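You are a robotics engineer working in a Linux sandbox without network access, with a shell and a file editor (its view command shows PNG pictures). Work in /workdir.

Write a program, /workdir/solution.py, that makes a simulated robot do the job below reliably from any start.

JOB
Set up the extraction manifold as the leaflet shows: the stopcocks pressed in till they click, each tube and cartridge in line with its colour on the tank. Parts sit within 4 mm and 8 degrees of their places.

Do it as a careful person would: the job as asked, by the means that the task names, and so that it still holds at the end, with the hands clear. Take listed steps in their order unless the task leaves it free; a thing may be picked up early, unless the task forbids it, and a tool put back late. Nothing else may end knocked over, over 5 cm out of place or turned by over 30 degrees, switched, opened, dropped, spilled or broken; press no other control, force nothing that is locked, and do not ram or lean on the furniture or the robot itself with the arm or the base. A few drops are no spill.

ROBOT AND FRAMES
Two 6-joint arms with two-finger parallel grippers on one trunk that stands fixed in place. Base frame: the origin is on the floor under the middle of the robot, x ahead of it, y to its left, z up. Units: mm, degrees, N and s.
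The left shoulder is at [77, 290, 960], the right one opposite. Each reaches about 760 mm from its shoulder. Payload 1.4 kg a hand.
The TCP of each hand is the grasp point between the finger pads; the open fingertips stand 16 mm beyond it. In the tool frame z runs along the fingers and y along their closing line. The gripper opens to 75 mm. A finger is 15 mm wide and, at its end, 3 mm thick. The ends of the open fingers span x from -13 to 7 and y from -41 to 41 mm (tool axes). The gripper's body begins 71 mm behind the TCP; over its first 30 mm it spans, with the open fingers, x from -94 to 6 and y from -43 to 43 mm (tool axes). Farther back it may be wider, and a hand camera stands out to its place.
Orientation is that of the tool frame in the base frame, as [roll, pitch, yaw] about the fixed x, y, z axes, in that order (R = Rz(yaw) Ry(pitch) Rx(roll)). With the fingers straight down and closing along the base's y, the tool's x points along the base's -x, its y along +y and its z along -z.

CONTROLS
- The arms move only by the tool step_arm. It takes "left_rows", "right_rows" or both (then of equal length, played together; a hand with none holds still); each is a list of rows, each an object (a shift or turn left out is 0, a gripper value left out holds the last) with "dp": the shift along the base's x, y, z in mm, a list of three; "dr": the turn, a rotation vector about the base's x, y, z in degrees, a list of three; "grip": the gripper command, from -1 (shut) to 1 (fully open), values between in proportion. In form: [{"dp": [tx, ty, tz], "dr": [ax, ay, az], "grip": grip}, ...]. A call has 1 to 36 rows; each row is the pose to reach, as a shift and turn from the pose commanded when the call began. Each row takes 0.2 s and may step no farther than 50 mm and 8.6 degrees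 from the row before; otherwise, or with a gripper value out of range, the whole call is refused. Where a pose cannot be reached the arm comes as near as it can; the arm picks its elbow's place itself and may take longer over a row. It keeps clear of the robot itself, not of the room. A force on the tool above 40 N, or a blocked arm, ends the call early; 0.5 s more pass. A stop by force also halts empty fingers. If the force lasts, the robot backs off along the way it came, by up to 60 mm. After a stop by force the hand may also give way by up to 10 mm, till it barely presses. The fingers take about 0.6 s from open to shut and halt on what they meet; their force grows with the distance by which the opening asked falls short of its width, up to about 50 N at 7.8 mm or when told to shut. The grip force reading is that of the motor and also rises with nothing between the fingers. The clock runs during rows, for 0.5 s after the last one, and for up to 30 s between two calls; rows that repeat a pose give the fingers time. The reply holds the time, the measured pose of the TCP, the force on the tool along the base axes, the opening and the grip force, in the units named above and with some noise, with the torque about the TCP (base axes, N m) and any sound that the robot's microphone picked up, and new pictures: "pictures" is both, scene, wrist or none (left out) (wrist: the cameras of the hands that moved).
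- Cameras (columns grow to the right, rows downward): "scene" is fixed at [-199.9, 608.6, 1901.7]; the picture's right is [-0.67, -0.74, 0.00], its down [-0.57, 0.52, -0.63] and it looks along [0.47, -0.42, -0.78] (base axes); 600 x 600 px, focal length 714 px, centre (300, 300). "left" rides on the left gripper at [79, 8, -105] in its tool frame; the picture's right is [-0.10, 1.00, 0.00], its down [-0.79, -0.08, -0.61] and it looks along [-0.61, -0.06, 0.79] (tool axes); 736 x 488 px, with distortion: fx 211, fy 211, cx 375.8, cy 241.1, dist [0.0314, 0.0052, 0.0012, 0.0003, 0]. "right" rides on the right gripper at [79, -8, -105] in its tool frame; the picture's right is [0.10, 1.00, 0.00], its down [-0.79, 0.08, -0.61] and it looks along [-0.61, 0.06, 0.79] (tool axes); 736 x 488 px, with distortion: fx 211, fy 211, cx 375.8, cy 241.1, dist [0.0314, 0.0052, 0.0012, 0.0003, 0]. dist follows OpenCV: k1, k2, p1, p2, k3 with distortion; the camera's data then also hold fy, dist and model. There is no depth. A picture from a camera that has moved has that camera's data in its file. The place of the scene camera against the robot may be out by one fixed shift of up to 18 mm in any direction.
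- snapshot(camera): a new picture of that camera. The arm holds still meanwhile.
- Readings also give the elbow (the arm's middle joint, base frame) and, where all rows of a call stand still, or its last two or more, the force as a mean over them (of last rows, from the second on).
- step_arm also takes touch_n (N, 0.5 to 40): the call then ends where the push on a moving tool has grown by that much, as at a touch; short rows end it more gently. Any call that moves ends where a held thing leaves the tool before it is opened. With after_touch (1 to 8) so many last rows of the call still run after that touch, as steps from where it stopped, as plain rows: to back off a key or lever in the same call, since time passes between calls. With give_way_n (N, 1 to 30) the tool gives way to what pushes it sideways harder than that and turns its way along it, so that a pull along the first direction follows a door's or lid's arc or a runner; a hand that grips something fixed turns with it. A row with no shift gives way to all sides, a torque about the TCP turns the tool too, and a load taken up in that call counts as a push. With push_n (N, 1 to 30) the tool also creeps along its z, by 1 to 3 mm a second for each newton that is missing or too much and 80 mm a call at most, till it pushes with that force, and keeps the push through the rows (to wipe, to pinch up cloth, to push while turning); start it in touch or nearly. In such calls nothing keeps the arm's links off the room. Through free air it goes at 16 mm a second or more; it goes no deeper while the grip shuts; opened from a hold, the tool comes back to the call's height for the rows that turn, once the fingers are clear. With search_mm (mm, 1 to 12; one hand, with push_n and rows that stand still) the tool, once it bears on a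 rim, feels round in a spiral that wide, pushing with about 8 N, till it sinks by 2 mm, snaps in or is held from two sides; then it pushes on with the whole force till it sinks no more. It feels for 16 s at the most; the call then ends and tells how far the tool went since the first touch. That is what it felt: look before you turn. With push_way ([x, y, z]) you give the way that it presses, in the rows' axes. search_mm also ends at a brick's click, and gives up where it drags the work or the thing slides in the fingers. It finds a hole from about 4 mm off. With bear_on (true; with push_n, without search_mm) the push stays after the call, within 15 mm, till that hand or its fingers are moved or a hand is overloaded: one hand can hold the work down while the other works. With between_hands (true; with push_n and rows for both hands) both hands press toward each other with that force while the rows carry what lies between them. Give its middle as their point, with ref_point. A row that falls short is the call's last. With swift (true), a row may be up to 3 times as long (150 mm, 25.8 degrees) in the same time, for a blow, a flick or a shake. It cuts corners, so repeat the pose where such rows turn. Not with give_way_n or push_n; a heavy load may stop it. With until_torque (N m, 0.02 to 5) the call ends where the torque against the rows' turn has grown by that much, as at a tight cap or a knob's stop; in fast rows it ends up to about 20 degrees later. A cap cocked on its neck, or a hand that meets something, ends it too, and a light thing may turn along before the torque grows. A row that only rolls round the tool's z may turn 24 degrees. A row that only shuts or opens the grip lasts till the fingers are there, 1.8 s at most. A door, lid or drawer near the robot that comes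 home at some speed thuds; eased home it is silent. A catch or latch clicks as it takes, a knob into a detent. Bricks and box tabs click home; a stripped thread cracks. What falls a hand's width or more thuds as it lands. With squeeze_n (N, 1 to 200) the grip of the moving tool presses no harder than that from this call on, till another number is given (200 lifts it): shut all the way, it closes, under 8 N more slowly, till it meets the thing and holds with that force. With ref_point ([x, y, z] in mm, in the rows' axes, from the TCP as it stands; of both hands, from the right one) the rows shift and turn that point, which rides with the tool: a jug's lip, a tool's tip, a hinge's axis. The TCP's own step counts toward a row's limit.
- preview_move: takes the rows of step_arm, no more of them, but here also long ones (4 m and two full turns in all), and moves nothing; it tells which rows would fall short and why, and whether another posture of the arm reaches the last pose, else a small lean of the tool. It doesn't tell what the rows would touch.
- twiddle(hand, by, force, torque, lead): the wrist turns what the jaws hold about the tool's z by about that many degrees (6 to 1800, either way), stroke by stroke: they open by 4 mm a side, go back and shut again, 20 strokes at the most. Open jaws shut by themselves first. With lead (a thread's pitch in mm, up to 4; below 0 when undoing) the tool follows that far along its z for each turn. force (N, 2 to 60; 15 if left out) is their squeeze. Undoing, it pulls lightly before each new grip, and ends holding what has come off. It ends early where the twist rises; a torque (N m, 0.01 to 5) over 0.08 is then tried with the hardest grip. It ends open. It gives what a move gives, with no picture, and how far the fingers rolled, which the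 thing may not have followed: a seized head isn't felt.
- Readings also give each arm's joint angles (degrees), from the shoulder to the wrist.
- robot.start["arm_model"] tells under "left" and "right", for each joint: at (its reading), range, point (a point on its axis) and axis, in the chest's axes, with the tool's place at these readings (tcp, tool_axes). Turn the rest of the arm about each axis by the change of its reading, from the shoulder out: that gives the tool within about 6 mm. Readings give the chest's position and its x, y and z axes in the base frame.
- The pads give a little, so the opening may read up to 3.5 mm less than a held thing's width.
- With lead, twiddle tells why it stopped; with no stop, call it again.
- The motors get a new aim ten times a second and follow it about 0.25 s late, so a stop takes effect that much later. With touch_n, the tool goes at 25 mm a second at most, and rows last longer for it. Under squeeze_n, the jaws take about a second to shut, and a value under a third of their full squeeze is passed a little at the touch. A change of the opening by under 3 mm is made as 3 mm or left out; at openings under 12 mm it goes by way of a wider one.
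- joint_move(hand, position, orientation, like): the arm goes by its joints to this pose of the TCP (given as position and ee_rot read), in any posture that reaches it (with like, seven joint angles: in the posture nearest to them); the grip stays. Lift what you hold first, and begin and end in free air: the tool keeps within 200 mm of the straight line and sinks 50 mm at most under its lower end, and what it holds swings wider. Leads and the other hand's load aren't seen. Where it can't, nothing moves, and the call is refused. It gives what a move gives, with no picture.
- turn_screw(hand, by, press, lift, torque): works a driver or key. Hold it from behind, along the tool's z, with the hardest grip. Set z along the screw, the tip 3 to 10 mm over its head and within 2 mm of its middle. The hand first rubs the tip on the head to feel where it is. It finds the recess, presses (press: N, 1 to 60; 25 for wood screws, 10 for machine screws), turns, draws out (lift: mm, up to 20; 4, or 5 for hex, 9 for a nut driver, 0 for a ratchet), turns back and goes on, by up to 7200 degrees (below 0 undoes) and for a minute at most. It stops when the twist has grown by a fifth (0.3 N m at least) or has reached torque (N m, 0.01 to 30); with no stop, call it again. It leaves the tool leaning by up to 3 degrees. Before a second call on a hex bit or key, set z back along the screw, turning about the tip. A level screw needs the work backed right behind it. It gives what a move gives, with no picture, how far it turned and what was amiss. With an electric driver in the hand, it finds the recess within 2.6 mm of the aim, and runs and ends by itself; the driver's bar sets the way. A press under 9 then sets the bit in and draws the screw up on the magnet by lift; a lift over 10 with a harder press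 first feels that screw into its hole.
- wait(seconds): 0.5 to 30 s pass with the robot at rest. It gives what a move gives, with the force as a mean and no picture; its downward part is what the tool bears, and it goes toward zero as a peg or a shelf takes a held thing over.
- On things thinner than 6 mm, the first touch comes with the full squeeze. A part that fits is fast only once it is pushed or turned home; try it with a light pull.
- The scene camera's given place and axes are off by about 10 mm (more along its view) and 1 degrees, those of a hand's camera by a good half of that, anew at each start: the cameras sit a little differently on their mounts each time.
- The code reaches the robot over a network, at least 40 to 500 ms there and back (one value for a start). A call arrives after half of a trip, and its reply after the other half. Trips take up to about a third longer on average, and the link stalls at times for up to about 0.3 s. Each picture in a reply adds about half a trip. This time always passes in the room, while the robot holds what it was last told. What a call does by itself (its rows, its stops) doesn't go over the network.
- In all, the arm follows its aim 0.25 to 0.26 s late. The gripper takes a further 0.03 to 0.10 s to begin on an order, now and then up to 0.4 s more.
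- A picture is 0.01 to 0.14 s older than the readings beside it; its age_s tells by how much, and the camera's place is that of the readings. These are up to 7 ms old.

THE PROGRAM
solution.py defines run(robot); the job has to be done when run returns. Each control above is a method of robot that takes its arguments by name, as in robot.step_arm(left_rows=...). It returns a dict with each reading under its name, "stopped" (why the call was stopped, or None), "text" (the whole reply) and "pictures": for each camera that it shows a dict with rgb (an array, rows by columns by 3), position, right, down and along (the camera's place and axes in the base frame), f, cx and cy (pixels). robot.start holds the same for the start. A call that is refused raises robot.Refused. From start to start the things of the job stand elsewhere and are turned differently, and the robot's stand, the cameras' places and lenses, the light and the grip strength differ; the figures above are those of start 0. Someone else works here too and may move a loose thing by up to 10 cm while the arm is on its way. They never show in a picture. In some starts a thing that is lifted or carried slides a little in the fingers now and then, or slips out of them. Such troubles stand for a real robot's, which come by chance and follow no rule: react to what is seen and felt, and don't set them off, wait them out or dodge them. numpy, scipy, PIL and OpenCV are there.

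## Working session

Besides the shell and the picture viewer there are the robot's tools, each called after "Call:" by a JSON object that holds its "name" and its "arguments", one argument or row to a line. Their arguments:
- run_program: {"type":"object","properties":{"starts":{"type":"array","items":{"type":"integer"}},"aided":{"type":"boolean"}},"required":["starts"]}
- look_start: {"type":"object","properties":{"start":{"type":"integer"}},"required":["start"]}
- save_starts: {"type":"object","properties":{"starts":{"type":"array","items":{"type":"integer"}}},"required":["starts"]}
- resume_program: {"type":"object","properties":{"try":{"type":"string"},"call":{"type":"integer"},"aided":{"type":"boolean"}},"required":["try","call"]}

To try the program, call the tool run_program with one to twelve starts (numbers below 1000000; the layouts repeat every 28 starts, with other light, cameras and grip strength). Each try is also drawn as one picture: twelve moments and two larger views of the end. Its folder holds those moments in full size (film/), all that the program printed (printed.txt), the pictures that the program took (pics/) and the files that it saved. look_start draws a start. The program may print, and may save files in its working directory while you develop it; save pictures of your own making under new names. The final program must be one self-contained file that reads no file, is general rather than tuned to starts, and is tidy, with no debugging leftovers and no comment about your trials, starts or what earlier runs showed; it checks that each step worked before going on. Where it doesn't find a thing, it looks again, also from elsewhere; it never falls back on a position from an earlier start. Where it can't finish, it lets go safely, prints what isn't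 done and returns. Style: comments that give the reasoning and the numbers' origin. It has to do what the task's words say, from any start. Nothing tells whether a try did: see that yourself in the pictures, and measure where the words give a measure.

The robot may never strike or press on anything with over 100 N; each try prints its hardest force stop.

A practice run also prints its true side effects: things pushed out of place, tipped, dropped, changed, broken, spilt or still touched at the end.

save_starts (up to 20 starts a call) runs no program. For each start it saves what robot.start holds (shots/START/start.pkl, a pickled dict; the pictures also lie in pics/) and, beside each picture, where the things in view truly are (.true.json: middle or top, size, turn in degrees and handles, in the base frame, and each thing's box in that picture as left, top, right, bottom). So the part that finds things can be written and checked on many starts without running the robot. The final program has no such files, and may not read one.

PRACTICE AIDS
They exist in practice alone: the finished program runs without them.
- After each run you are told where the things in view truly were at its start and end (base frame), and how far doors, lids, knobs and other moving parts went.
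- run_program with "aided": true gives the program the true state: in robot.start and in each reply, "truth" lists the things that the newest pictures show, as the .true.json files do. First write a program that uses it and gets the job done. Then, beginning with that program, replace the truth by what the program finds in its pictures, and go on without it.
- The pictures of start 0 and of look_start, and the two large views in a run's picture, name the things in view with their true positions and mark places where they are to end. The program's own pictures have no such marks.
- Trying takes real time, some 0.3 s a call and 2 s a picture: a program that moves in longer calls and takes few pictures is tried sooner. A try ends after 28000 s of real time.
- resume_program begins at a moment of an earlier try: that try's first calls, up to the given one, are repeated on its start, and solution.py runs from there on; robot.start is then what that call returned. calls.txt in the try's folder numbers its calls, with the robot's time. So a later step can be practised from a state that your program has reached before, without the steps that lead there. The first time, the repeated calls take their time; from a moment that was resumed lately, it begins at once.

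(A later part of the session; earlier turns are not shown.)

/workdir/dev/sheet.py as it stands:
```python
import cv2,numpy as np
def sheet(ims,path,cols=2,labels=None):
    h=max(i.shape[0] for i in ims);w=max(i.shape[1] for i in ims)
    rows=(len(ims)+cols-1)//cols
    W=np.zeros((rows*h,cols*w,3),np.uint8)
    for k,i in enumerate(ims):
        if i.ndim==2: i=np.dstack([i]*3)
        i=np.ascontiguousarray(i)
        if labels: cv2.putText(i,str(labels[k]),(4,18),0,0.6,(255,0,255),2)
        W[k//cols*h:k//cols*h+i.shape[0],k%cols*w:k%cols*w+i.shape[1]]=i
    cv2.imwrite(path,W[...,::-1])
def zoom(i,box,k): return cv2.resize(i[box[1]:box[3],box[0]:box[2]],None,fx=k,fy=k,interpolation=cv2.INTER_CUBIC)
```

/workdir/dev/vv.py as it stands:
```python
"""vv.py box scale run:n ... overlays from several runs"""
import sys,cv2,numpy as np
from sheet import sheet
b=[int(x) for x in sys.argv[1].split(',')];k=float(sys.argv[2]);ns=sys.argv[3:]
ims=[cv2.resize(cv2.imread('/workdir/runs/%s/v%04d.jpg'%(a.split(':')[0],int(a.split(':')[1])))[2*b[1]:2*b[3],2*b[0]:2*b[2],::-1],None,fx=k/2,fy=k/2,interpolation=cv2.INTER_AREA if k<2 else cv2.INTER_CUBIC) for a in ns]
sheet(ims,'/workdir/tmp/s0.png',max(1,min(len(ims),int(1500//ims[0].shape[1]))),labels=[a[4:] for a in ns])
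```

```bash
cd /workdir; cat src/d_world.py
```

```text
# ---------------------------------------------------------------- what is known, and how well

class Belief:
    """All that is not known exactly, as the mean and covariance of one Kalman filter."""

    def __init__(self):
        self.mean, self.cov = np.zeros(0), np.zeros((0, 0))

    def add(self, sigmas):
        self.cov = block_diag(self.cov, np.diag(np.square(sigmas)))
        self.mean = np.r_[self.mean, np.zeros(len(sigmas))]
        return slice(len(self.mean) - len(sigmas), len(self.mean))

    def loosen(self, slot, sigmas):
        """Adds doubt to a slot: so much to each unknown or, given rows, so much along each of them."""
        steps = np.diag(sigmas) if np.ndim(sigmas) == 1 else sigmas
        self.cov[slot, slot] += steps.T @ steps

    def pin(self, indices):
        """Takes these unknowns to be what they are now thought to be."""
        shared = self.cov[indices]
        self.cov -= shared.T @ np.linalg.solve(shared[:, indices] + 0.01 * np.eye(len(indices)), shared)

    def fade(self, slot, keep, sigmas):
        """Keeps that share of what is known of a slot and fills up with fresh doubt."""
        self.mean[slot] *= keep
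        self.cov[slot] *= keep
        self.cov[:, slot] *= keep
        self.loosen(slot, np.sqrt(1 - keep ** 2) * np.array(sigmas))


class Arm:
    """Where an arm's tool and camera truly are, given its readings.

    The readings are off by a shifted base, an offset in each joint, a sag that grows with each joint's load, and a
    small rest that changes as the arm moves. The filter learns all of these from the pictures."""

    REST = [0.6] * 3 + [0.1] * 3
    SOFTNESS = np.array([0, 0.03, 0.03, 0.35, 0.9, 0])     # degrees per N m
    STIFFNESS = np.array([200, 350, 200, 10, 10, 10])      # N m per radian by which a motor is kept from its aim
    MASSES = np.array([1.2, 0.85, 0.46, 0.35, 0.75])       # kg: upper arm, forearm, two wrist links, hand

    def __init__(self, belief, name, start):
        self.belief, self.name = belief, name
        model = start["arm_model"][name]
        self.joints = [k for k, (low, high) in enumerate(model["range"]) if high > low]
        self.zero, self.limits, points, axes = (np.array(model[key], float)[self.joints]
                                                for key in ("at", "range", "point", "axis"))
        chest = frame(start["chest position"], np.transpose(start["chest axes"]))
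        self.points, self.axes = apply(chest, points), unit(axes) @ chest[:3, :3].T
        self.home = chest @ frame(model["tcp"], np.transpose(model["tool_axes"]))
        self.base = belief.add([8, 5, 8, 0.4, 1, 0.2])
        self.offsets = belief.add([1.2, 1.2, 1.2, 2.6, 1.8, 3])
        self.softness = belief.add([0.001, 0.02, 0.02, 0.1, 0.4, 0.001])
        self.mount = belief.add([4, 4, 7, 0.5, 0.5, 0.5])
        self.rest = belief.add(self.REST)
        self.bloom = belief.add([0.15])     # pixels by which light spreads over an edge
        self.held, self.load = None, 0.0
        self.greys = []                     # the table's colour in each of its pictures
        self.reading = self.placed_for = self.last = None
        self.read(start)

    def read(self, reply):
        turn = Rotation.from_euler("xyz", reply[self.name + "_ee_rot"], degrees=True).as_rotvec(degrees=True)
        reading = pose(reply[self.name + "_position"], turn)
        if self.reading is not None:
            step = difference(reading, self.reading)
            # Gear play turns over within the first millimetres of a move; the remainder changes with the posture.
            travel = norm(step[:3]) + 4 * norm(step[3:])
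            self.belief.fade(self.rest, np.exp(-0.02 - 0.2 * np.tanh(travel / 4) - travel / 150), self.REST)
        self.reading = reading
        self.angles = np.array(reply[self.name + "_joint angles"], float)[self.joints]
        self.width = reply[self.name + "_width"]
        self.force = np.array(reply.get(self.name + "_mean force", reply[self.name + "_force"]))
        data = (reply.get("pictures") or {}).get(self.name)
        if data:
            axes = np.transpose([data[key] for key in ("right", "down", "along")])
            self.lens = inverse(reading) @ frame(data["position"], axes)

    def links(self, angles):
        """For rows of joint angles: the tool's pose, and a point and the axis of each joint."""
        turns = pose(self.points, (angles - self.zero)[..., None] * self.axes) @ pose(-self.points)
        for k in range(1, 6):
            turns[:, k] = turns[:, k - 1] @ turns[:, k]
        points, axes = (np.einsum("nkij,kj->nki", turns[..., :3, :3], v) for v in (self.points, self.axes))
        return turns[:, 5] @ self.home, points + turns[..., :3, 3], axes

    def torques(self, angles):
        tool, points, axes = self.links(angles)
        centres = np.concatenate([(points[:, 1:4] + points[:, 2:5]) / 2, points[:, 5:],
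                                  apply(tool, [(-44, 0, -110), (0, 0, 0)])], 1)
        weights = -9.81e-3 * np.outer(np.r_[self.MASSES, self.load], Z)
        moments = np.cross(centres[:, None] - points[:, :, None], weights)
        return np.einsum("njlk,njk,jl->nj", moments, axes, np.triu(np.ones((6, 6)), -1))

    def true_angles(self, angles):
        mean = self.belief.mean
        return angles + mean[self.offsets] + (self.SOFTNESS + mean[self.softness]) * self.torques(angles)

    def stand(self):
        return moved(pose(self.points[0]), self.belief.mean[self.base]) @ pose(-self.points[0])

    def error(self, angles):
        """What turns a read pose into the true one, at rows of joint angles."""
        return self.stand() @ self.links(self.true_angles(angles))[0] @ inverse(self.links(angles)[0])

    def place(self):
        """The tool's true pose, and its twist per unit of each unknown."""
        state = np.r_[self.belief.mean, self.angles, self.reading.ravel(), self.load].tobytes()
        if state != self.placed_for:
            angles, stand = self.angles[None], self.stand()
            _, points, axes = self.links(self.true_angles(angles))
            points, spins = apply(stand, points[0]), np.radians(axes[0] @ stand[:3, :3].T)
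            T = moved(self.error(angles)[0] @ self.reading, self.belief.mean[self.rest])
            rate = np.zeros((6, len(self.belief.mean)))
            rate[:, self.base] = twists(points[0], np.eye(3))
            rate[:, self.offsets] = np.hstack([np.cross(points, spins), spins]).T
            rate[:, self.softness] = rate[:, self.offsets] * self.torques(angles)
            rate[:, self.rest] = twists(T[:3, 3], np.eye(3))
            self.placed_for, self.placed = state, (T, rate)
        return self.placed[0].copy(), self.placed[1].copy()

    def pose(self):
        return self.place()[0]

    def camera(self):
        T, rate = self.place()
        T = T @ self.lens @ pose(*self.belief.mean[self.mount].reshape(2, 3))
        rate[:, self.mount] = twists(T[:3, 3], T)
        return T, rate

    def solve(self, goals):
        """The joint angles that bring the true tool to each goal, and by how many mm each is missed."""
        angles = np.tile(self.angles, (len(goals), 1))
        scale = np.array([1, 1, 1, 3.5, 3.5, 3.5])      # a degree counts as its arc at the hand's length
        for k in range(24):
            if k in (0, 12):
                wanted = inverse(self.error(angles)) @ goals
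            tool, points, axes = self.links(angles)
            miss = difference(wanted, tool) * scale
            rate = np.concatenate([np.cross(np.radians(axes), tool[:, None, :3, 3] - points), axes], 2) * scale
            step = np.linalg.solve(rate @ rate.swapaxes(1, 2) + 0.02 * np.eye(6), rate @ miss[..., None])[..., 0]
            step *= np.minimum(1, 20 / (np.abs(step).max(1, keepdims=True) + 1e-9))
            # Ten degrees are kept spare at each joint's ends, for steering and for a part that swings in the fingers.
            angles = np.clip(angles + step, self.limits[:, 0] + 10, self.limits[:, 1] - 10)
        return angles, norm(miss, axis=1)

    def slack(self, goals):
        """By how many mm the arm is short of full stretch at each goal. Minus infinity beyond a joint's range."""
        angles, miss = self.solve(goals)
        tool, points, _ = self.links(angles)
        wrists = (inverse(self.error(angles)) @ goals @ inverse(tool) @ pose(points[:, 3]))[:, :3, 3]
        slack = norm(np.diff(self.points[1:4], axis=0), axis=1).sum() - norm(wrists - points[:, 1], axis=1)
        return np.where((miss < 1) | (slack < 3), slack, -np.inf)


class Thing:
    """A rigid thing that rests on the table, on another thing, or in a hand."""

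    def __init__(self, world, name, shape, play=0.0):
        self.belief, self.name, self.shape = world.belief, name, shape
        self.play = play        # how many mm a touch may shift it on what it rests on
        self.slot = self.belief.add([0.02] * 6)
        self.parent, self.local = None, np.eye(4)
        self.found = False
        self.missed = False     # whether the last search for it was in vain
        self.whereabouts = []   # while it is not found: where it may be, as arguments of put
        self.small = len(shape.marks) == 1              # mostly white or clear, and told by its one coloured piece
        self.votes = np.zeros((len(shape.marks), 3))    # how blue, green and yellow its marks have looked
        world.things.append(self)

    def put(self, parent, local, sigmas):
        """Expects it at that pose on the parent, give or take that many mm and degrees along its own axes."""
        self.parent, self.local = parent, local
        self.belief.fade(self.slot, 0, sigmas)

    def turn_frame(self, turn):
        """Turns the frame of a round thing about its axis. Its doubt is much the same every way round."""
        self.local = self.local @ pose(*self.belief.mean[self.slot].reshape(2, 3)) @ turn
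        self.belief.mean[self.slot] = 0
        axes = block_diag(turn[:3, :3], turn[:3, :3])
        self.belief.cov[self.slot] = axes.T @ self.belief.cov[self.slot]
        self.belief.cov[:, self.slot] = self.belief.cov[:, self.slot] @ axes

    def loosen(self, sigmas):
        self.belief.loosen(self.slot, sigmas)

    def jolt(self):
        """Allows for a touch, which may have shifted it and all that it rests on."""
        self.loosen(self.play * np.array([1, 1, 0.1, 0.05, 0.05, 0.5]))
        if isinstance(self.parent, Thing):
            self.parent.jolt()

    def place(self):
        T, rate = self.parent.place() if self.parent else (np.eye(4), np.zeros((6, len(self.belief.mean))))
        expected = T @ self.local
        T = expected @ pose(*self.belief.mean[self.slot].reshape(2, 3))
        rate[:, self.slot] = twists(T[:3, 3], expected)
        return T, rate

    def pose(self):
        T = self.local @ pose(*self.belief.mean[self.slot].reshape(2, 3))
        return self.parent.pose() @ T if self.parent else T

    def lose(self):
        """Gives up its place. Someone may have moved it by up to 100 mm, on the table or onto a board."""
        T = self.pose()
        level = pose(np.r_[T[:2, 3], TABLE + MAT / 2], heading_of(T[:3, 0]) * Z)
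        self.whereabouts.insert(0, (None, level, [55, 55, 4, 1, 1, 20]))
        self.put(None, T, [0.02] * 6)
        self.found = False

    def carrier(self):
        """The arm that it moves with, if any."""
        return self.parent.carrier() if isinstance(self.parent, Thing) else self.parent

    def colour(self, mark=0):
        return self.votes[mark].argmax()

    def known(self):
        return self.found and (not isinstance(self.parent, Thing) or self.parent.known())


class World:
    """Fits the things' outlines to the pictures, and thereby the arms' errors too."""

    def __init__(self):
        self.belief, self.things = Belief(), []
        self.last_gripped = None
        self.random = np.random.default_rng(0)

    def obstacles(self, *but):
        """Shape and pose of all that is known, but for these things and the things of these hands."""
        return [(thing.shape, thing.pose()) for thing in self.things
                if thing.known() and thing not in but and thing.carrier() not in but]

    def hidden(self, eye, points, owners):
        """Which points, each on the thing with that index, cannot be seen from the eye."""
        hidden = np.zeros(len(points), bool)
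        for index, thing in enumerate(self.things):
            if thing.known():
                back = inverse(thing.pose())
                hidden |= thing.shape.hides(apply(back, eye), apply(back, points), np.where(owners == index, -0.3, 0.5))
        return hidden

    def outlines(self, camera, picture, things):
        """For the edge points that the camera should see: owner, place, pixel, normal, tone, and how many pixels
        each moves along its normal per mm."""
        eye, back = camera[:3, 3], inverse(camera)
        rows = [np.zeros((0, 11))]
        for thing in things:
            T = thing.pose()
            own = thing.shape.outline(apply(inverse(T), eye))
            rows.append(np.column_stack([apply(T, own[:, :3]), own[:, 3:6] @ T[:3, :3].T, own[:, 6:9] @ T[:3, :3].T,
                                         own[:, 9], np.full(len(own), self.things.index(thing))]))
        rows = np.vstack(rows)
        seen = apply(back, rows[:, :3])
        # Beyond 480 mm the parts are too few pixels wide to tell one edge from the next.
        rows = rows[(seen[:, 2] > 30) & (norm(seen, axis=1) < 480) & picture.shows(picture.pixels(seen))]
        rows = rows[~self.hidden(eye, rows[:, :3], rows[:, 10])]
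        places = rows[:, :3]
        pixels = picture.pixels(apply(back, places))
        slopes = np.stack([(picture.pixels(apply(back, places + 0.1 * axis)) - pixels) / 0.1 for axis in (X, Y, Z)], 2)
        normals = unit(np.einsum("nij,nj->ni", slopes, rows[:, 3:6]))[:, ::-1] * (1, -1)
        normals *= np.sign(np.einsum("ni,nij,nj->n", normals, slopes, rows[:, 6:9]))[:, None]
        tones, owners = rows[:, 9:].T.astype(int)
        return owners, places, pixels, normals, tones, np.einsum("ni,nij->nj", normals, slopes)

    def fit(self, arm, picture, things, prior, widest):
        """One update of the filter, iterated from the present mean with a narrowing search for each edge.

        Returns the new covariance and, for each thing, how many edge points were due, how many of them agree, and how
        many more agree on a small part's pale pieces, which need not show."""
        belief = self.belief
        information = inverse(belief.cov)
        for narrowing in (1, 0.8, 0.55, 0.35, 0.2, 0.1, 0.1):
            camera, camera_rate = arm.camera()
            owners, places, pixels, normals, tones, slopes = self.outlines(camera, picture, things)
            total, pull, tally = information.copy(), information @ (prior - belief.mean), {}
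            for index in np.unique(owners):
                thing, own = self.things[index], owners == index
< truncated lines 282-329 >
...[0], [0], [0])
        step, called_for = self.best_step(arm, picture, things, arm.rest, shifts, 2)
        if called_for:
            belief.mean[arm.rest] += step
            belief.cov[arm.rest, arm.rest] += np.outer(step, step) / 9 + np.diag([0.4] * 3 + [0] * 3)
        prior, things = belief.mean, things + [arm.fingers]
        while True:
            belief.mean = prior
            cov, tally = self.fit(arm, picture, things, prior, 8)
            shares.update({thing: agree / due for thing, (due, agree, _) in tally.items() if due >= 10})
            # What has been moved would only mislead: fit again without it.
            astray = [thing for thing in things if shares.get(thing, 1) < 0.35]
            if not astray:
                belief.cov = cov
                return shares
            things = [thing for thing in things if thing not in astray]

    def follow(self, part, arms):
        """Fits a held part to these arms' last pictures.

        A poor fit means that it has slid, or swung on touching something. Then a fan of such slips is tried as well."""
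        belief, results = self.belief, []
        part.slacken(0.3)
        mean, cov, slips = belief.mean, belief.cov, part.slips()
        turns = [(swing, 0) for swing in range(-15, 16, 5)] + [(0, -4), (0, 4)] * part.keyed
        for slip in [None] + [(down, 0, *turn) for down in (0, 4, 9) for turn in turns]:
            belief.mean, belief.cov, counts = mean.copy(), cov.copy(), np.zeros(3)
            if slip:
                belief.mean[part.slot] += slip @ slips
                part.slacken(2.5, 1.5, 2)
                part.loosen([0.4, 0.4, 0.4, 1, 1, 2 * part.keyed])
            for arm in arms:
                belief.cov, tally = self.fit(arm, arm.last, [part], belief.mean, 8)
                counts += tally.get(part, 0)
            # By its handle alone, a stopcock that has swung by 15 degrees looks much like one that has turned by 4.
            due, agree, pale = counts
            if not slip:
                usual = due + 10
            # A slip has to fit clearly better than none, and the more so the greater it is.
            odds = 0.08 + 0.005 * np.abs(slip).sum() if slip else 0
            results.append(((agree + pale - due / 2) / usual - odds, belief.mean, belief.cov))
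            if not slip and agree > 0.7 * due:
                break
        _, belief.mean, belief.cov = max(results, key=lambda result: result[0])

    def family(self, thing):
        return [thing] + [member for child in self.things if child.parent is thing and child.found
                          for member in self.family(child)]

    def guesses(self, arm, picture, thing, count):
        """The poses within its doubt at which a thing's marks suit the picture best, in the camera's frame."""
        T, back = thing.pose(), inverse(arm.camera()[0])
        marks = [(apply(inverse(T) @ member.pose(), place), look, sign)
                 for member in self.family(thing) for place, look, sign in member.shape.marks]
        kinds = [(look, sign) for _, look, sign in marks]
        maps = {look: cv2.GaussianBlur(picture.looks[look], (0, 0), 1.5) for look, _ in kinds}
        root = np.linalg.cholesky(self.doubt(arm, thing)[1])

        def score(draws):
            poses, total = (back @ moved(T, draws @ root.T))[:, :3], -0.002 * (draws ** 2).sum(1)
            for place, look, sign in marks:
                pixels = picture.pixels(poses @ np.r_[place, 1])
                column, row = np.clip(pixels.round(), 0, picture.size - 1).astype(int).T
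                values = np.where(picture.shows(pixels), maps[look][row, column], 0.3)
                total += sign * values / kinds.count((look, sign)) ** 0.5
            return total

        draws = self.random.uniform(-2, 2, (count, 6))
        draws = draws[np.argsort(-score(draws))[:600]]
        # Each of the best climbs by itself, so that a row's likeness to itself one place on cannot win.
        for size in np.geomspace(8, 1, 12):
            trials = draws + self.random.normal(size=(12,) + draws.shape) * np.minimum(
                size * np.array([1, 1, 1, 0.5, 0.5, 0.5]) / np.diag(root), 0.5) * (np.arange(12) > 0)[:, None, None]
            scores = score(trials.reshape(-1, 6)).reshape(12, -1)
            draws = trials[scores.argmax(0), np.arange(len(draws))]
        steps, best = (draws @ root.T)[np.argsort(-scores.max(0))], []
        while len(steps) and len(best) < 3:
            best.append(back @ moved(T, steps[0]))
            steps = steps[norm((steps - steps[0]) * (1, 1, 0.3, 0.3, 0.3, 1), axis=1) > 10]
        return best

    def search(self, arm, picture, thing, count=150000):
        """Looks for a thing anywhere within its doubt. Returns whether it was found."""
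        belief, was_found = self.belief, thing.found
        prior, results = belief.mean, []
        thing.found = True
        for guess in self.guesses(arm, picture, thing, count):
            belief.mean = prior
            for _ in range(3):
                rate, cov = self.doubt(arm, thing)
                belief.mean = belief.mean + belief.cov @ rate.T @ np.linalg.solve(
                    cov, difference(arm.camera()[0] @ guess, thing.pose()))
            # The marks place it to within some 5 mm; its edges do the rest.
            for size in (5, 3, 2, 1):
                steps = self.random.normal(size=(3000, 6)) * size * (1, 1, 1, 0.4, 0.4, 0.4)
                belief.mean[thing.slot] += self.best_step(arm, picture, self.family(thing), thing.slot, steps)[0]
            cov, tally = self.fit(arm, picture, self.family(thing), prior, 2.5)
            due, agree, _ = sum(tally.values(), np.zeros(3))
            results.append((agree - (0.4 * due + 2 if thing.small else 0.55 * due + 8), belief.mean, cov))
        surplus, mean, cov = max(results, key=lambda result: result[0])
        belief.mean, belief.cov, thing.found = (mean, cov, True) if surplus > 0 else (prior, belief.cov, was_found)
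        return surplus > 0

    def seek(self, arm, picture, thing):
        """Searches round a thing's place or, if that is not known, at each of its whereabouts."""
        if thing.found:
            return self.search(arm, picture, thing)
        for place in thing.whereabouts:
            thing.put(*place)
            if self.search(arm, picture, thing):
                return True
        return False

    def see(self, arm, data):
        picture, back = Picture(data), inverse(arm.camera()[0])
        table = apply(back, grid(np.arange(330, 660, 15.0), np.arange(-400, 450, 15.0), [TABLE]))
        pixels = picture.pixels(table)
        pixels = pixels[picture.shows(pixels) & (table[:, 2] > 0)]
        if len(pixels) > 100 or not arm.greys:
            arm.greys.append(np.median(picture.sample(pixels[None])[0], 0))
        # The exposure changes from picture to picture, the cast does not. The boards are as red as the table.
        picture.classify(np.median([grey / grey[0] for grey in arm.greys], 0) * arm.greys[-1][0])
        return picture

    def read_marks(self, arm, picture):
        """Notes the colours of labels and bands. Returns for each small part in view whether its colour shows."""
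        camera, shown = arm.camera()[0], {}
        marks = [(thing, index, look, apply(thing.pose(), place)) for thing in self.things if thing.known()
                 for index, (place, look, sign) in enumerate(thing.shape.marks) if sign > 0 and look in (RED, COLOURED)]
        places = np.reshape([mark[3] for mark in marks], (-1, 3))
        pixels = picture.pixels(apply(inverse(camera), places))
        # The marks lie inside their parts, so the line of sight is tested from 10 mm beside them on.
        sights = camera[:3, 3] - places
        nearer = places + 10 * sights / norm(sights * (1, 1, 0.35), axis=1, keepdims=True)
        clear = picture.shows(pixels) & ~self.hidden(camera[:3, 3], nearer, np.full(len(places), -1))
        for k in np.flatnonzero(clear):
            (thing, index, look, place), (column, row) = marks[k], pixels[k].round().astype(int)
            red, green, blue = picture.rgb[row, column]
            # Yellow has half a lead in green and green half a lead in yellow, so the greatest lead tells all three.
            leads = np.array([2 * blue - red - green, 2 * green - red - blue, red + green - 2 * blue])
            thing.votes[index] += leads / (red + green + blue + 40) * (150 / norm(place - camera[:3, 3])) ** 2
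            if thing.small:
                shown[thing] = picture.looks[look if look == RED else thing.colour(),
                                             row - 2:row + 3, column - 2:column + 3].max() > 0.7
        return shown


class Hunt:
    """The search for a small part that has fallen and may lie any way up, in all the pictures taken since."""

    def __init__(self, world, part, spot):
        self.world, self.part, self.views = world, part, []
        (self.mark, look, _), = part.shape.marks
        self.look = look if look == RED else part.colour()
        # From the bench's front edge to the leaflet, and up to the top of the lid.
        self.places = grid(range(240, 650, 4), spot[1] + np.arange(-280, 281, 4), TABLE + np.arange(2, 160, 4))

    def add(self, picture, camera):
        """Maps what is pale and what has the part's colour: above 0 in small patches, below 0 where there is none,
        and 0 in large areas and wherever something known may account for it. Notes how far away that is."""
        # A tube's milky glass is but a third lighter than the table.
        pale = np.clip(((picture.rgb / picture.GREY).min(2) - 1.1) / 0.3, 0, 1)
        looks = [cv2.GaussianBlur(look, (0, 0), 1) for look in (pale, picture.looks[self.look])]
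        # One piece of the part may hide the other, so neither look speaks against the other.
        pale, colour = (look - 0.6 * cv2.GaussianBlur(look, (0, 0), 15) - 0.4 * (1 - other * (1 - look))
                        for look, other in (looks, looks[::-1]))
        # In front of something white there is no telling which it is, and a lack of colour counts half.
        before_white = np.minimum(colour, 1.2 * looks[1] - 0.2).clip(-0.2)
        rays, depths, tinted = picture.rays(), np.full(pale.shape, np.inf), np.zeros(pale.shape, bool)
        for shape, T in self.world.obstacles():
            coloured = any(look <= COLOURED and sign > 0 for _, look, sign in shape.marks)
            for hull, planes, opaque in shape.solids:
                seen, planes = apply(inverse(camera) @ T, hull.points), planes @ inverse(T) @ camera
                if opaque and apply(T, hull.points)[:, 2].max() > TABLE + MAT + 3 and seen[:, 2].min() > 20:
                    outline = cv2.convexHull(picture.pixels(seen).round().astype(np.int32))
                    mask = cv2.dilate(cv2.fillConvexPoly(np.zeros(pale.shape, np.uint8), outline, 1), None) > 0
                    rates = rays[mask] @ planes[:, :3].T + 1e-9
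                    depths[mask] = np.minimum(depths[mask], np.where(rates < 0, -planes[:, 3] / rates, 0).max(1))
                    tinted |= mask & coloured
        known = np.isfinite(depths)
        maps = np.array([pale * ~known, np.where(known, before_white, colour) * ~tinted])
        self.views.append((picture, camera, maps, depths))

    def readings(self, places, layers):
        """For each view, its eye and what its maps have at these places: layer 0 for pale, 1 for the colour."""
        for picture, camera, maps, depths in self.views:
            seen = apply(inverse(camera), places)
            pixels = picture.pixels(seen)
            column, row = np.moveaxis(np.clip(pixels.round(), 0, picture.size - 1).astype(int), -1, 0)
            unhidden = picture.shows(pixels) & (seen[..., 2] < depths[row, column] + 4)
            yield camera[:3, 3], unhidden * maps[layers, row, column]

    def score(self, poses, count):
        """How much of the maps the part would cover in these poses, reckoned on so many patches of it."""
        shape = self.part.shape
        points, normals, solids = shape.patches(count, self.world.random)
        places, layers = apply(poses, points), (solids == 0).astype(int)
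        # A patch counts by the area that it turns to the eye. The coloured piece counts as much as all the rest.
        weights = 1 / np.bincount(layers)[layers] / len(self.views)
        cover = sum(values * (unit(apply(inverse(poses), [eye]))[:, 0] @ normals.T).clip(0)
                    for eye, values in self.readings(places, layers)) @ weights
        # The true pose covers some 0.2. Beside that: it rests on something, most likely it lies low and level, and it
        # hardly stands on its head.
        return (cover - 0.004 * self.unrest(poses) - 0.0002 * (places[..., 2].mean(1) - TABLE)
                + 0.01 * np.exp(-(poses[:, 2, 2] / 0.1) ** 2) - 0.04 * (poses[:, 2, 2] < -0.6))

    def unrest(self, poses):
        """By how many mm its two halves hang in the air or stick in something. Upright, it needs only its foot."""
        # It is taken as a row of balls along its axis.
        spine = np.outer(np.linspace(2, self.part.shape.corners()[:, 2].max() - 6, 12), Z)
        gaps = distances(poses, spine, self.world.obstacles(), 18) + self.part.shape.distance(spine, 1)
        lower, upper = (np.abs(half.min(1)) - 0.7 for half in np.split(gaps, 2, axis=1))
        return lower.clip(0) + upper.clip(0) * (5 * norm(poses[:, :2, 2], axis=1)).clip(max=1)

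    def climb(self, poses, size):
        """Ever fewer of these poses of its mark climb by ever smaller random steps. Returns the top and its score."""
        for count, size in zip(np.geomspace(len(poses), 10, 20).astype(int), np.geomspace(size, 1.5, 20)):
            steps = self.world.random.normal(size=(int(60 / count ** 0.5) + 2, count, 6)) * np.repeat([0.13, 1], 3)
            steps[0] = 0
            trials = moved(poses[:count], size * steps)
            scores = self.score((trials @ pose(-self.mark)).reshape(-1, 4, 4), int(4000 / count ** 0.5))
            scores = scores.reshape(-1, count)
            poses = trials[scores.argmax(0), np.arange(count)][np.argsort(-scores.max(0))]
        return poses[0], self.score(poses[:1] @ pose(-self.mark), 20000)[0]

    def best(self):
        """Its likeliest pose, or None. The climb begins where lines of sight to its colour meet."""
        random, colour = self.world.random, sum(values for _, values in self.readings(self.places, 1))
        places = self.places[np.argsort(-colour)[:min((colour > 0.6).sum(), 1000)]]
        if not len(places):
            return None
        T, _ = self.climb(pose(random.choice(places, 3000), Rotation.random(3000, random).as_rotvec(degrees=True)), 24)
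        # End for end it looks much the same, so both ways round get a climb of their own.
        tops = [self.climb(T @ pose(degrees=np.outer([turn] * 60, Y)), 12) for turn in (0, 180)]
        return max(tops, key=lambda top: top[1])[0] @ pose(-self.mark)
```

```bash
cd /workdir/dev; python3 vv.py 218,94,518,394 1.6 037_start11:615 037_start11:616 037_start11:626 037_start11:631 037_start11:645 037_start11:646 037_start11:667 037_start11:668 037_start11:1185; ls ../runs/037_start11/pics | tail -5; tail -12 ../runs/037_start11/log.txt | cut -c1-170; grep -n '!!' ../runs/037_start11/log.txt
```

```text
995_left.png
997_left.json
997_left.png
999_left.json
999_left.png
1179     step r 5 [-5.9 -3.9 -4.2] [-1.   1.4 -0. ]  -> [509.9, -32.9, 889.9] F [6.6, 3.0, 23.4] w 11.4 51.7 ('EXTRA', {'heard': 'snap'})
1180     step r 5 [13.6  9.1  8.7] [ 2.3 -3.3  0.1]  -> [512.0, -33.2, 895.4] F [3.7, 1.8, 23.3] w 11.4 51.2 
1181     step r 15 [60.  37.6 49. ] [  9.8 -15.5   0.5]  -> [517.0, -29.6, 905.2] F [-2.2, -0.7, -2.5] w 11.2 51.4 
1181 * press True 23.4 [-2.4 -1.6 -2.3]
1182     step r 2 [0. 0. 0.] [0. 0. 0.]  -> [516.7, -29.1, 905.2] F [0.1, -1.0, -0.7] w 22.4 0.1 
1183     step r 7 [-20.6 -15.1  30.5] [-0.  0.  0.]  -> [497.7, -41.9, 934.2] F [3.1, 2.3, 0.2] w 22.4 0.0 
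1183 * release lid [-2.4 -0.9 -0.8 -0.1 -0.4  0.1] rack [-0.7 -0.7 -0.3  0.  -0.6  0.2] real 3830 cpu 456
1184   look r jump [-0.7  0.6 -0.6] tank 0.83 tube B 0.72 rack 0.42 lid 0.84 tube 0.60 stopc 0.68
1185   look l jump [-0.1 -0.2  0. ] finge 1.00 tank 0.99 tube B 1.00 rack 0.33 lid 0.89 tube 0.89 stopc 0.73
1185 !! DONE stopcock dropped behind
1186     step l 14 [-119.6  291.1   26.5] [ -0.7 -10.7 -14.4]  -> [362.8, 425.6, 991.8] F [2.6, 1.0, 0.8] w 74.9 0.0 
1187     step r 17 [-130.4 -384.7   64.6] [ -3.6   9.4 -35.3]  -> [364.1, -426.9, 1000.1] F [-2.3, 1.2, -1.0] w 22.4 0.0 
101:66 !! DONE rack 
159:111 !! DONE lid 
167:116 !! Setback: the cartridge board is not where it should be
569:484 !! Setback: the stopcock does not go in
575:488 !! Setback: the stopcock is not where it should be
610:519 !! Setback: the stopcock is not found
663:562 !! Setback: the stopcock had to be laid elsewhere first
726:616 !! Setback: the stopcock sits 1.7 mm and 57.0 degrees off
786:668 !! DONE stopcock board shifted, false swing
942:808 !! Setback: the stopcock has missed its port
1017:869 !! DONE stopcock false swing
1050:895 !! Setback: forced drop
1070:908 !! Setback: the stopcock is not found
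1117:932 !! Setback: the stopcock is not found
1178:961 !! Setback: the stopcock is not found
1199:971 !! Setback: the stopcock is not found
1276:1004 !! Setback: the stopcock is not found
1370:1039 !! Setback: the stopcock is not found
1417:1078 !! Setback: the stopcock had to be laid elsewhere first
1488:1134 !! Setback: the stopcock sits 1.0 mm and 51.1 degrees off
1552:1185 !! DONE stopcock dropped behind
```

View /workdir/tmp/s0.png

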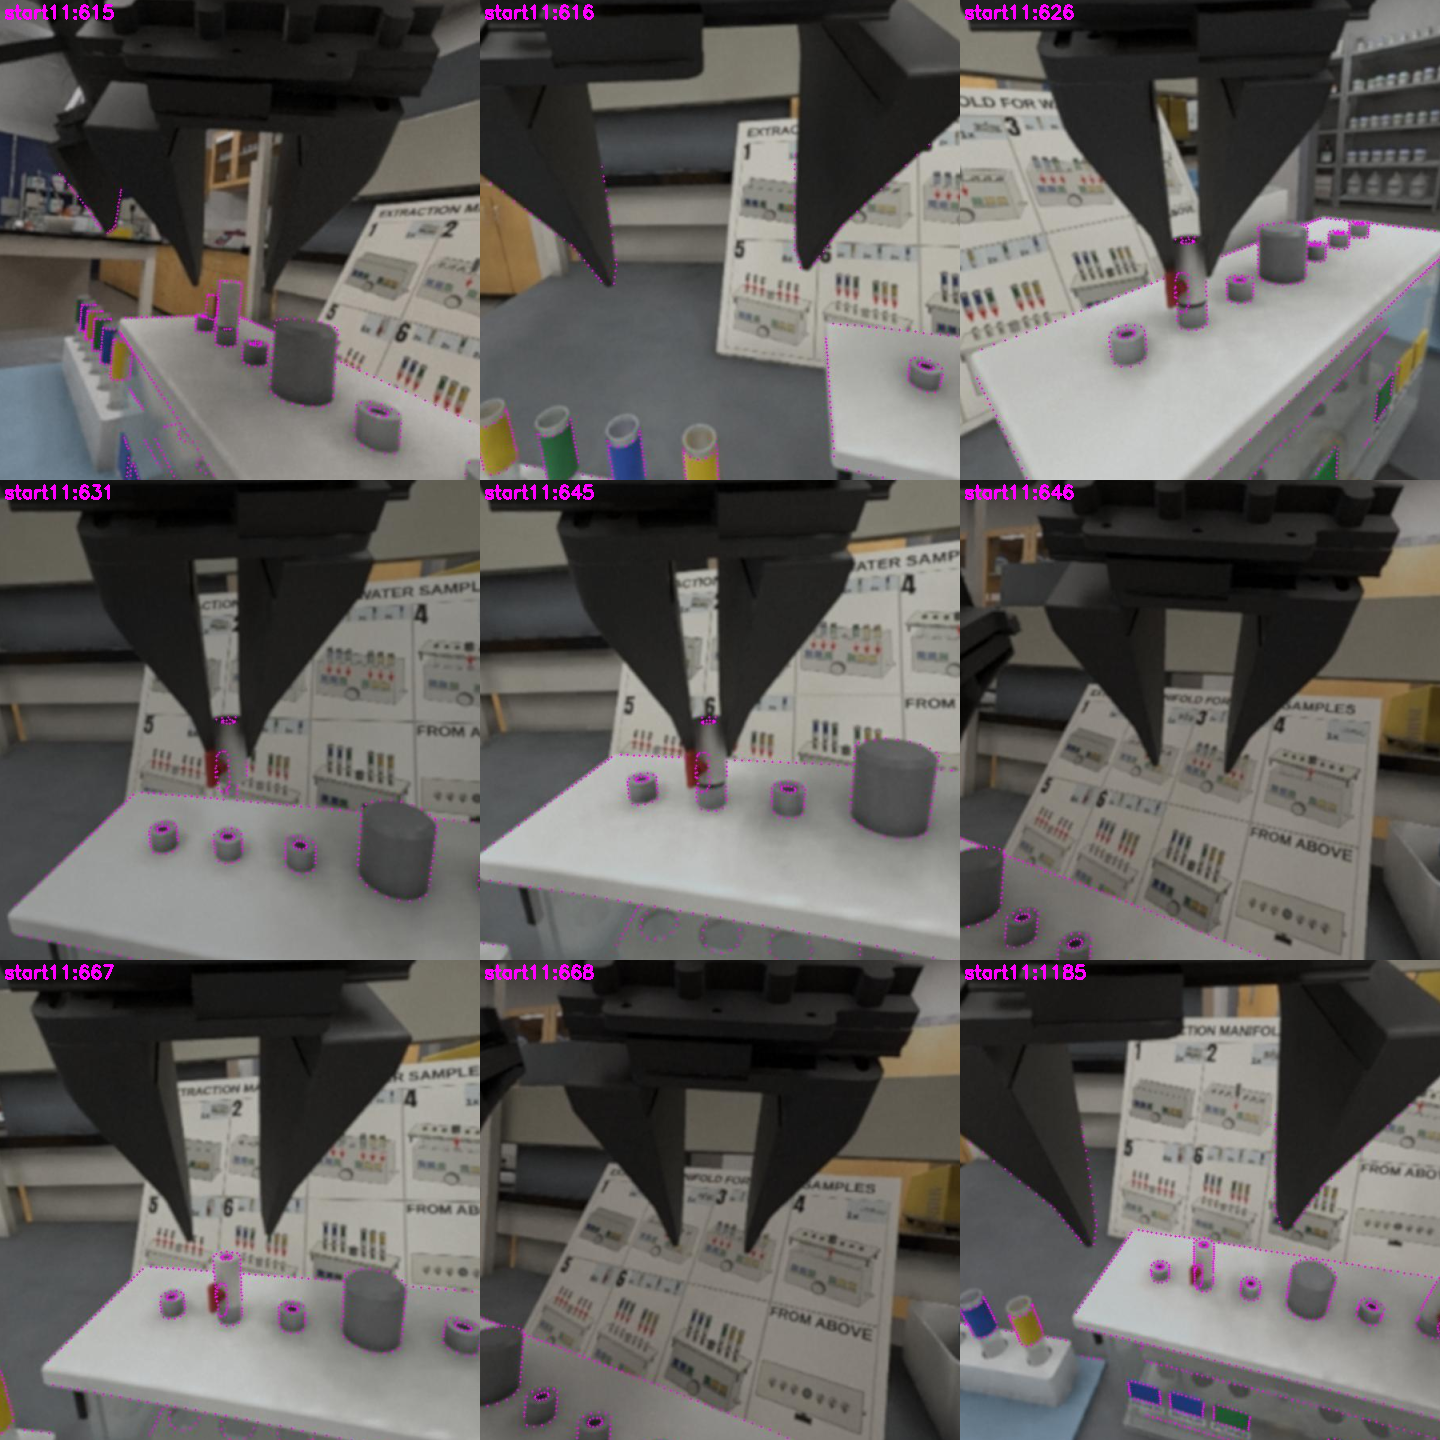

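```bash
cd /workdir; cat dev/t78.py; echo ------; cat dev/rp.py; echo ------; cat dev/debug.py; sed -n 280,332p src/d_world.py
```

```text
from rp import *
run='035_start233'
job,_=load('036_start233',761); W=job.world; R,L=job.right,job.left
job.lid.loosen([2,2,0.3,0.2,0.2,1]); job.tank.loosen([1,1,0,0,0,.5])
for n in ('729_right','730_left','751_right','752_left','751_right','752_left'): look(job,run,n,25 if 'left' in n or n>'74' else 11.4)
part=W.things[20]
look(job,run,'756_right',25); look(job,run,'760_right',25)
set_arm(R,pdata(run,'763_right'),11.4); T=part.pose(); part.pass_to(R,T); R.held=part
g=pose(part.height*Z); inh=lambda: inverse(R.pose())@part.pose()@g; H0=inh()
seat=job.lid.pose()@pose((PORTS[5],0,PORT_TOP-COCK_TIP)); ims=[]
def fol(arms):
    n=[]; fit=W.fit; W.fit=lambda *a:(n.append(fit(*a)),n[-1])[1]
    W.follow(part,arms); del W.fit
    print('   follow',len(n),[tuple(map(int,t.get(part,(0,0)))) for _,t in n[:len(arms)]],'in hand',difference(inh(),H0),'vs seat',difference(part.pose(),job.lid.pose()@pose((PORTS[5],0,PORT_TOP-COCK_TIP))))
    for a in arms:
        im=overlay(job,a,a.last,5); px=(a.last.size-1-a.last.pixels(apply(inverse(a.camera()[0]),apply(part.pose(),15*Z))))*5; x,y=px.astype(int)
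        ims.append(im[max(y-150,0):y+190,max(x-180,0):x+180])
if __name__=='__main__':
    for n in ('763_right','766_right'): fol([look(job,run,n,11.4)])
    for a,b in ((772,773),(775,776),(778,779),(792,793)):
        fol([look(job,run,'%d_right'%a,11.4),look(job,run,'%d_left'%b,25)])
    from sheet import sheet; sheet(ims,'/workdir/tmp/s0.png',4)
------
"""replay of a plain run's pictures on the state of a logged run of the same start"""
from offl import *
def pdata(run,name):
    f='/workdir/runs/%s/pics/%s'%(run,name); d=json.load(open(f+'.json')); d['rgb']=np.array(Image.open(f+'.png').convert('RGB')); return d
def set_arm(h,d,width):
    cam=frame(d['position'],np.transpose([d[k] for k in ('right','down','along')])); R=cam@inverse(h.lens)
    goal=h.error(h.angles[None])[0]@R
    for _ in range(3):
        a=h.solve(goal[None])[0]; goal=h.error(a)[0]@R
    full=np.zeros(7); full[h.joints]=a[0]
    h.read({h.name+'_ee_rot':Rotation.from_matrix(R[:3,:3]).as_euler('xyz',degrees=True),h.name+'_position':R[:3,3],h.name+'_joint angles':full,h.name+'_width':width,h.name+'_force':[0,0,0]})
    h.fingers.shape=finger_shape(width)
def look(job,run,name,width):
    h=job.left if 'left' in name else job.right; d=pdata(run,name); set_arm(h,d,width)
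    h.picture=lambda: (setattr(h,'last',job.world.see(h,d)),h.last)[1]
    p0=h.pose(); sh=h.look(); print(name,'jump',difference(h.pose(),p0)[:3],names(sh)); return h
------


# ======== development hooks
import pickle, time, os, traceback, builtins
np.set_printoptions(precision=1, suppress=True, linewidth=200)
_LOG = open("log.txt", "w"); _N = [0]; _T0 = time.time()
def _p(*w):
    builtins.print(_N[0], *[np.round(x, 1) if isinstance(x, (float, np.floating)) else x for x in w], file=_LOG, flush=True)
def print(*w):
    builtins.print(_N[0], *w); _p("!!", *w)
class _Robot:
    def __init__(s, r): s.r = r; s.start = r.start; s.Refused = r.Refused; s.truth = None; s.calls = []
    def __getattr__(s, n):
        def call(**k):
            rep = getattr(s.r, n)(**k); _N[0] += 1
            if rep.get("truth"): s.truth = rep["truth"]
            extra = {a: b for a, b in rep.items() if not a.startswith(("left_", "right_", "chest", "left joints", "right joints", "stops so", "stopped in")) and a not in ("text", "pictures", "truth", "time_s", "taken") and b}
            if "pictures" not in k or extra:
                h = "left" if "left_rows" in k else "right"; rows = k.get(h + "_rows", [{"dp": [0], "dr": [0]}])
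                _p("   ", n[:4], h[0], len(rows), np.array(rows[-1]["dp"]), np.array(rows[-1]["dr"]), {a: b for a, b in k.items() if "rows" not in a} or "", "->", rep[h + "_position"], "F", rep[h + "_force"], "w", rep[h + "_width"], rep[h + "_finger_force"], ("EXTRA", extra) if extra else "")
            s.calls.append((n, k, {a: b for a, b in rep.items() if a != "pictures"}))
            return rep
        return call
def _draw(W, arm, pic, k=2):
    im = cv2.resize((pic.rgb * 0.9).clip(0, 255).astype(np.uint8), None, fx=k, fy=k, interpolation=cv2.INTER_CUBIC)
    for p in W.outlines(arm.camera()[0], pic, [t for t in W.things if t.known()])[2]:
        cv2.circle(im, tuple(int(round(a)) for a in (p + .5) * k - .5), 1, (255, 0, 255), -1)
    return im[::-1, ::-1, ::-1]
_PLAIN = (int, float, bool, str, np.ndarray, np.floating, np.integer, np.bool_, tuple, type(None))
def _state(W):
    ix = lambda p: None if p is None else W.things.index(p) if isinstance(p, Thing) else p.name
    return dict(mean=W.belief.mean.copy(), cov=W.belief.cov[np.triu_indices(len(W.belief.cov))],
                things=[(ix(t.parent), {k: (v.copy() if isinstance(v, np.ndarray) else v) for k, v in vars(t).items() if k in ("local", "found", "votes", "lying", "clicked", "fall")}) for t in W.things],
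                seats=[{k: (ix(getattr(t, k).base), getattr(t, k).local, getattr(t, k).entry) for k in ("home", "seat", "goal") if getattr(t, k, None)} for t in W.things],
                where=[[(ix(p), l, s) for p, l, s in t.whereabouts] for t in W.things],
                arms={t.parent.name: {k: getattr(t.parent, k, None) for k in ("reading", "angles", "width", "load", "greys", "lens", "calibrated", "force")} for t in W.things if t.name == "fingers"})
_picture = Hand.picture
def _picture2(self):
    pic = _picture(self)
    if DEBUG_STATE: st = _state(self.world); st["arm"] = self.name; pickle.dump(st, open("s%04d.pkl" % _N[0], "wb"))
    self._before = self.pose(); self._pic = pic; self._n = _N[0]
    return pic
Hand.picture = _picture2
_look = Hand.look
def _look2(self, *a, **k):
    held = self.other.held or self.held
    h0 = held and inverse(held.parent.pose()) @ held.pose()
    raw = {}; absorb = self.world.absorb
    self.world.absorb = lambda *a, **k: (raw.update(absorb(*a, **k)), dict(raw))[1]
    try: shares = _look(self, *a, **k); pic = self._pic
    finally: del self.world.absorb
    by = {}
    for t, v in raw.items(): by.setdefault(t.name[:5] + ("B" if "board" in t.name else "") + ("*" if t is held else ""), []).append(v)
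    _p("  look", self.name[0], "jump", difference(self.pose(), self._before)[:3], " ".join("%s %.2f" % (n, np.median(v)) for n, v in by.items()))
    if DEBUG_PICS: cv2.imwrite("v%04d.jpg" % _N[0], _draw(self.world, self, pic), [cv2.IMWRITE_JPEG_QUALITY, 75])
    return shares
Hand.look = _look2
def _wrap(cls, name, tell):
    f = getattr(cls, name)
    def g(self, *a, **k):
        r = f(self, *a, **k); _p("*", name, *tell(self, r, *a)); return r
    setattr(cls, name, g)
def _ht(T): return int(round(heading_of(T[:3, 2]))), int(round(np.degrees(np.arccos(-T[2, 2]))))
def _room(job, r, part, seat):
    ob = job.world.obstacles(part, *job.hands); sk = r[0].skin(part.girth + 6)
    return clearance(np.array([part.pose() @ r[1], raised(seat.pose() @ r[1], part.fall)]), sk, ob, 8)
_follow = World.follow
def _follow2(self, part, arms):
    g = pose(part.height * Z); T0 = inverse(part.parent.pose()) @ part.pose() @ g; n = []; fit = self.fit
    self.fit = lambda *a: (n.append(fit(*a)), n[-1])[1]
    try: _follow(self, part, arms)
    finally: del self.fit
    d = difference(inverse(part.parent.pose()) @ part.pose() @ g, T0)
    _p("  JUMP held" if norm(d[:3]) > 2 or norm(d[3:]) > 2.5 else "  follow", part.name, [tuple(int(v) for v in t.get(part, (0, 0))[:2]) for _, t in n[:len(arms)]], d)
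    if DEBUG_PICS:
        for arm in arms: cv2.imwrite("v%04d.jpg" % arm._n, _draw(self, arm, arm.last), [cv2.IMWRITE_JPEG_QUALITY, 75])
World.follow = _follow2
_wrap(World, "search", lambda s, r, arm, pic, t, *a: (arm.name[0], t.name, r, t.pose()[:3, 3], heading_of(t.pose()[:3, 0])))
_wrap(Job, "plan", lambda s, r, parts, seat: (r[0].name, s.world.things.index(r[0]), r[1].name, _ht(r[2]), "seat" if r[0].goal is seat else ("turned", int(turn_of(inverse(seat.local) @ r[0].goal.local)[2])) if r[0].goal.base else ("lay", r[0].goal.local[:3, 3], int(heading_of(r[0].goal.local[:3, 2]))), "fall", r[0].fall, "room", _room(s, r[1:], r[0], r[0].goal), "slack", r[1].slack(np.array([r[0].pose() @ r[2], raised(r[0].goal.pose() @ r[2], seat.entry + 10)]))))
_wrap(Hunt, "best", lambda s, r: (len(s.views), r is not None and (r[:3, 3], r[:3, 2].round(2).tolist(), r[:3, 1].round(2).tolist())))
_wrap(Job, "watch", lambda s, r, hand, *a: (hand.name, hand.pose()[:3, 3], _ht(hand.pose())))
_wrap(Job, "pick", lambda s, r, hand, part, grasp: (part.name, hand.width, difference(part.pose() @ grasp, hand.pose())))
_wrap(Job, "lower", lambda s, r, hand, T, entry, end, *a: (hand.held.name, float(end), difference(hand.held.pose(), T), hand.force))
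_wrap(Hand, "press", lambda s, r, most: (s.held.clicked if most > 20 else "feel", max(c[2][s.name + "_force"][2] for c in s.robot.calls[-4:]), s.force))
def _off(s, part): return difference(part.pose(), part.seat.pose()) if part.seat and part.parent is part.seat.base else ""
_wrap(Job, "release", lambda s, r, hand, seat: ("lid", _off(s, s.lid), "rack", _off(s, s.rack), "real %.0f cpu %.0f" % (time.time() - _T0, time.process_time())))
_wrap(Job, "report", lambda s, r: ["\n     %s %s %s" % (p.name, p.pose()[:3, 3], _off(s, p)) for p in s.world.things if isinstance(p, Part)])
DEBUG_PICS = DEBUG_STATE = True
_run = run
def run(robot):
    r = _Robot(robot)
    try: _run(r)
    except Exception: _p(traceback.format_exc()); builtins.print(traceback.format_exc()[-400:])
    finally:
        pickle.dump(({k: v for k, v in robot.start.items()}, r.calls), open("calls.pkl", "wb")); builtins.print("real %.0f" % (time.time() - _T0))
            for index in np.unique(owners):
                thing, own = self.things[index], owners == index
                rate = np.vstack([thing.place()[1] - camera_rate, np.eye(len(prior))[arm.bloom]])
                rows = np.column_stack([slopes[own], np.cross(places[own], slopes[own]), np.ones(own.sum())])
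                doubt = np.sqrt(((rows @ (rate @ belief.cov @ rate.T)) * rows).sum(1))
                spread = np.hypot(np.minimum(1.3 * doubt, widest) * narrowing, 0.8)
                offsets, rows[:, 6] = picture.find_edges(pixels[own], normals[own], tones[own], spread)
                misses = np.nan_to_num(offsets - rows[:, 6] * belief.mean[arm.bloom], nan=1e3)
                noise = np.hypot(0.5 * spread, 0.2 * norm(slopes[own], axis=1))
                # A thing's edge points share their errors: together they count as 30 at the most.
                weights = min(1, 30 / own.sum()) / (1 + (misses / noise) ** 2 / 2) ** 2 / noise ** 2
                total += rate.T @ (rows.T * weights @ rows) @ rate
                pull += rate.T @ (rows.T @ (weights * misses))
                due, agree = (tones[own] == VIVID) | (not thing.small), np.abs(misses) < 2 * noise
                tally[thing] = (due.sum(), agree[due].sum(), agree[~due].sum())
            belief.mean = belief.mean + np.linalg.solve(total, pull)
        cov = inverse(total)
        return (cov + cov.T) / 2, tally

    def doubt(self, arm, thing):
        """The shift and turn of a thing against a camera, per unit of each unknown, and their covariance."""
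        T, rate = thing.place()
        rate = np.linalg.solve(twists(T[:3, 3], np.eye(3)), rate - arm.camera()[1])
        return rate, rate @ self.belief.cov @ rate.T

    def best_step(self, arm, picture, things, slot, steps, usual=np.inf):
        """Tries out steps of a slot's unknowns that are too long for the fit, which would catch on the wrong edges.

        Returns the one that suits the picture best, the less so the more it exceeds the usual length, and whether
        it does so far better than staying."""
        camera, camera_rate = arm.camera()
        _, places, pixels, normals, tones, slopes = self.outlines(camera, picture, things)
        if len(places) < 15:
            return np.zeros(6), False
        rows = np.column_stack([slopes, np.cross(places, slopes)]) @ (things[0].place()[1] - camera_rate)[:, slot]
        steps = np.vstack([np.zeros(6), steps])
        shifts = steps @ rows.T
        support = picture.support(pixels, normals, tones, shifts)
        lengths = norm(steps, axis=1)
        best = (support - 0.1 * lengths - (lengths / usual) ** 2).argmax()
        # What is within a pixel, the fit finds by itself.
        return steps[best], support[best] > 1.2 * support[(shifts ** 2).mean(1) < 1].max() + 4

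    def absorb(self, arm, picture, skip):
        """Learns from all standing things whose outlines can be foreseen. Returns the share of each that agrees."""
        belief, eye, shares = self.belief, arm.camera()[0][:3, 3], {}
        things = [thing for thing in self.things if thing.known() and not thing.carrier() and thing not in skip and
                  np.sqrt(np.trace(self.doubt(arm, thing)[1][:3, :3])) < 0.04 * norm(thing.pose()[:3, 3] - eye)]
        # After a long move the arm is some 2 mm, and up to 6 mm, from where it is thought to be.
        shifts = grid(*[np.arange(-6, 7.0)] * 3, [0], [0], [0])
        step, called_for = self.best_step(arm, picture, things, arm.rest, shifts, 2)
        if called_for:
            belief.mean[arm.rest] += step
```

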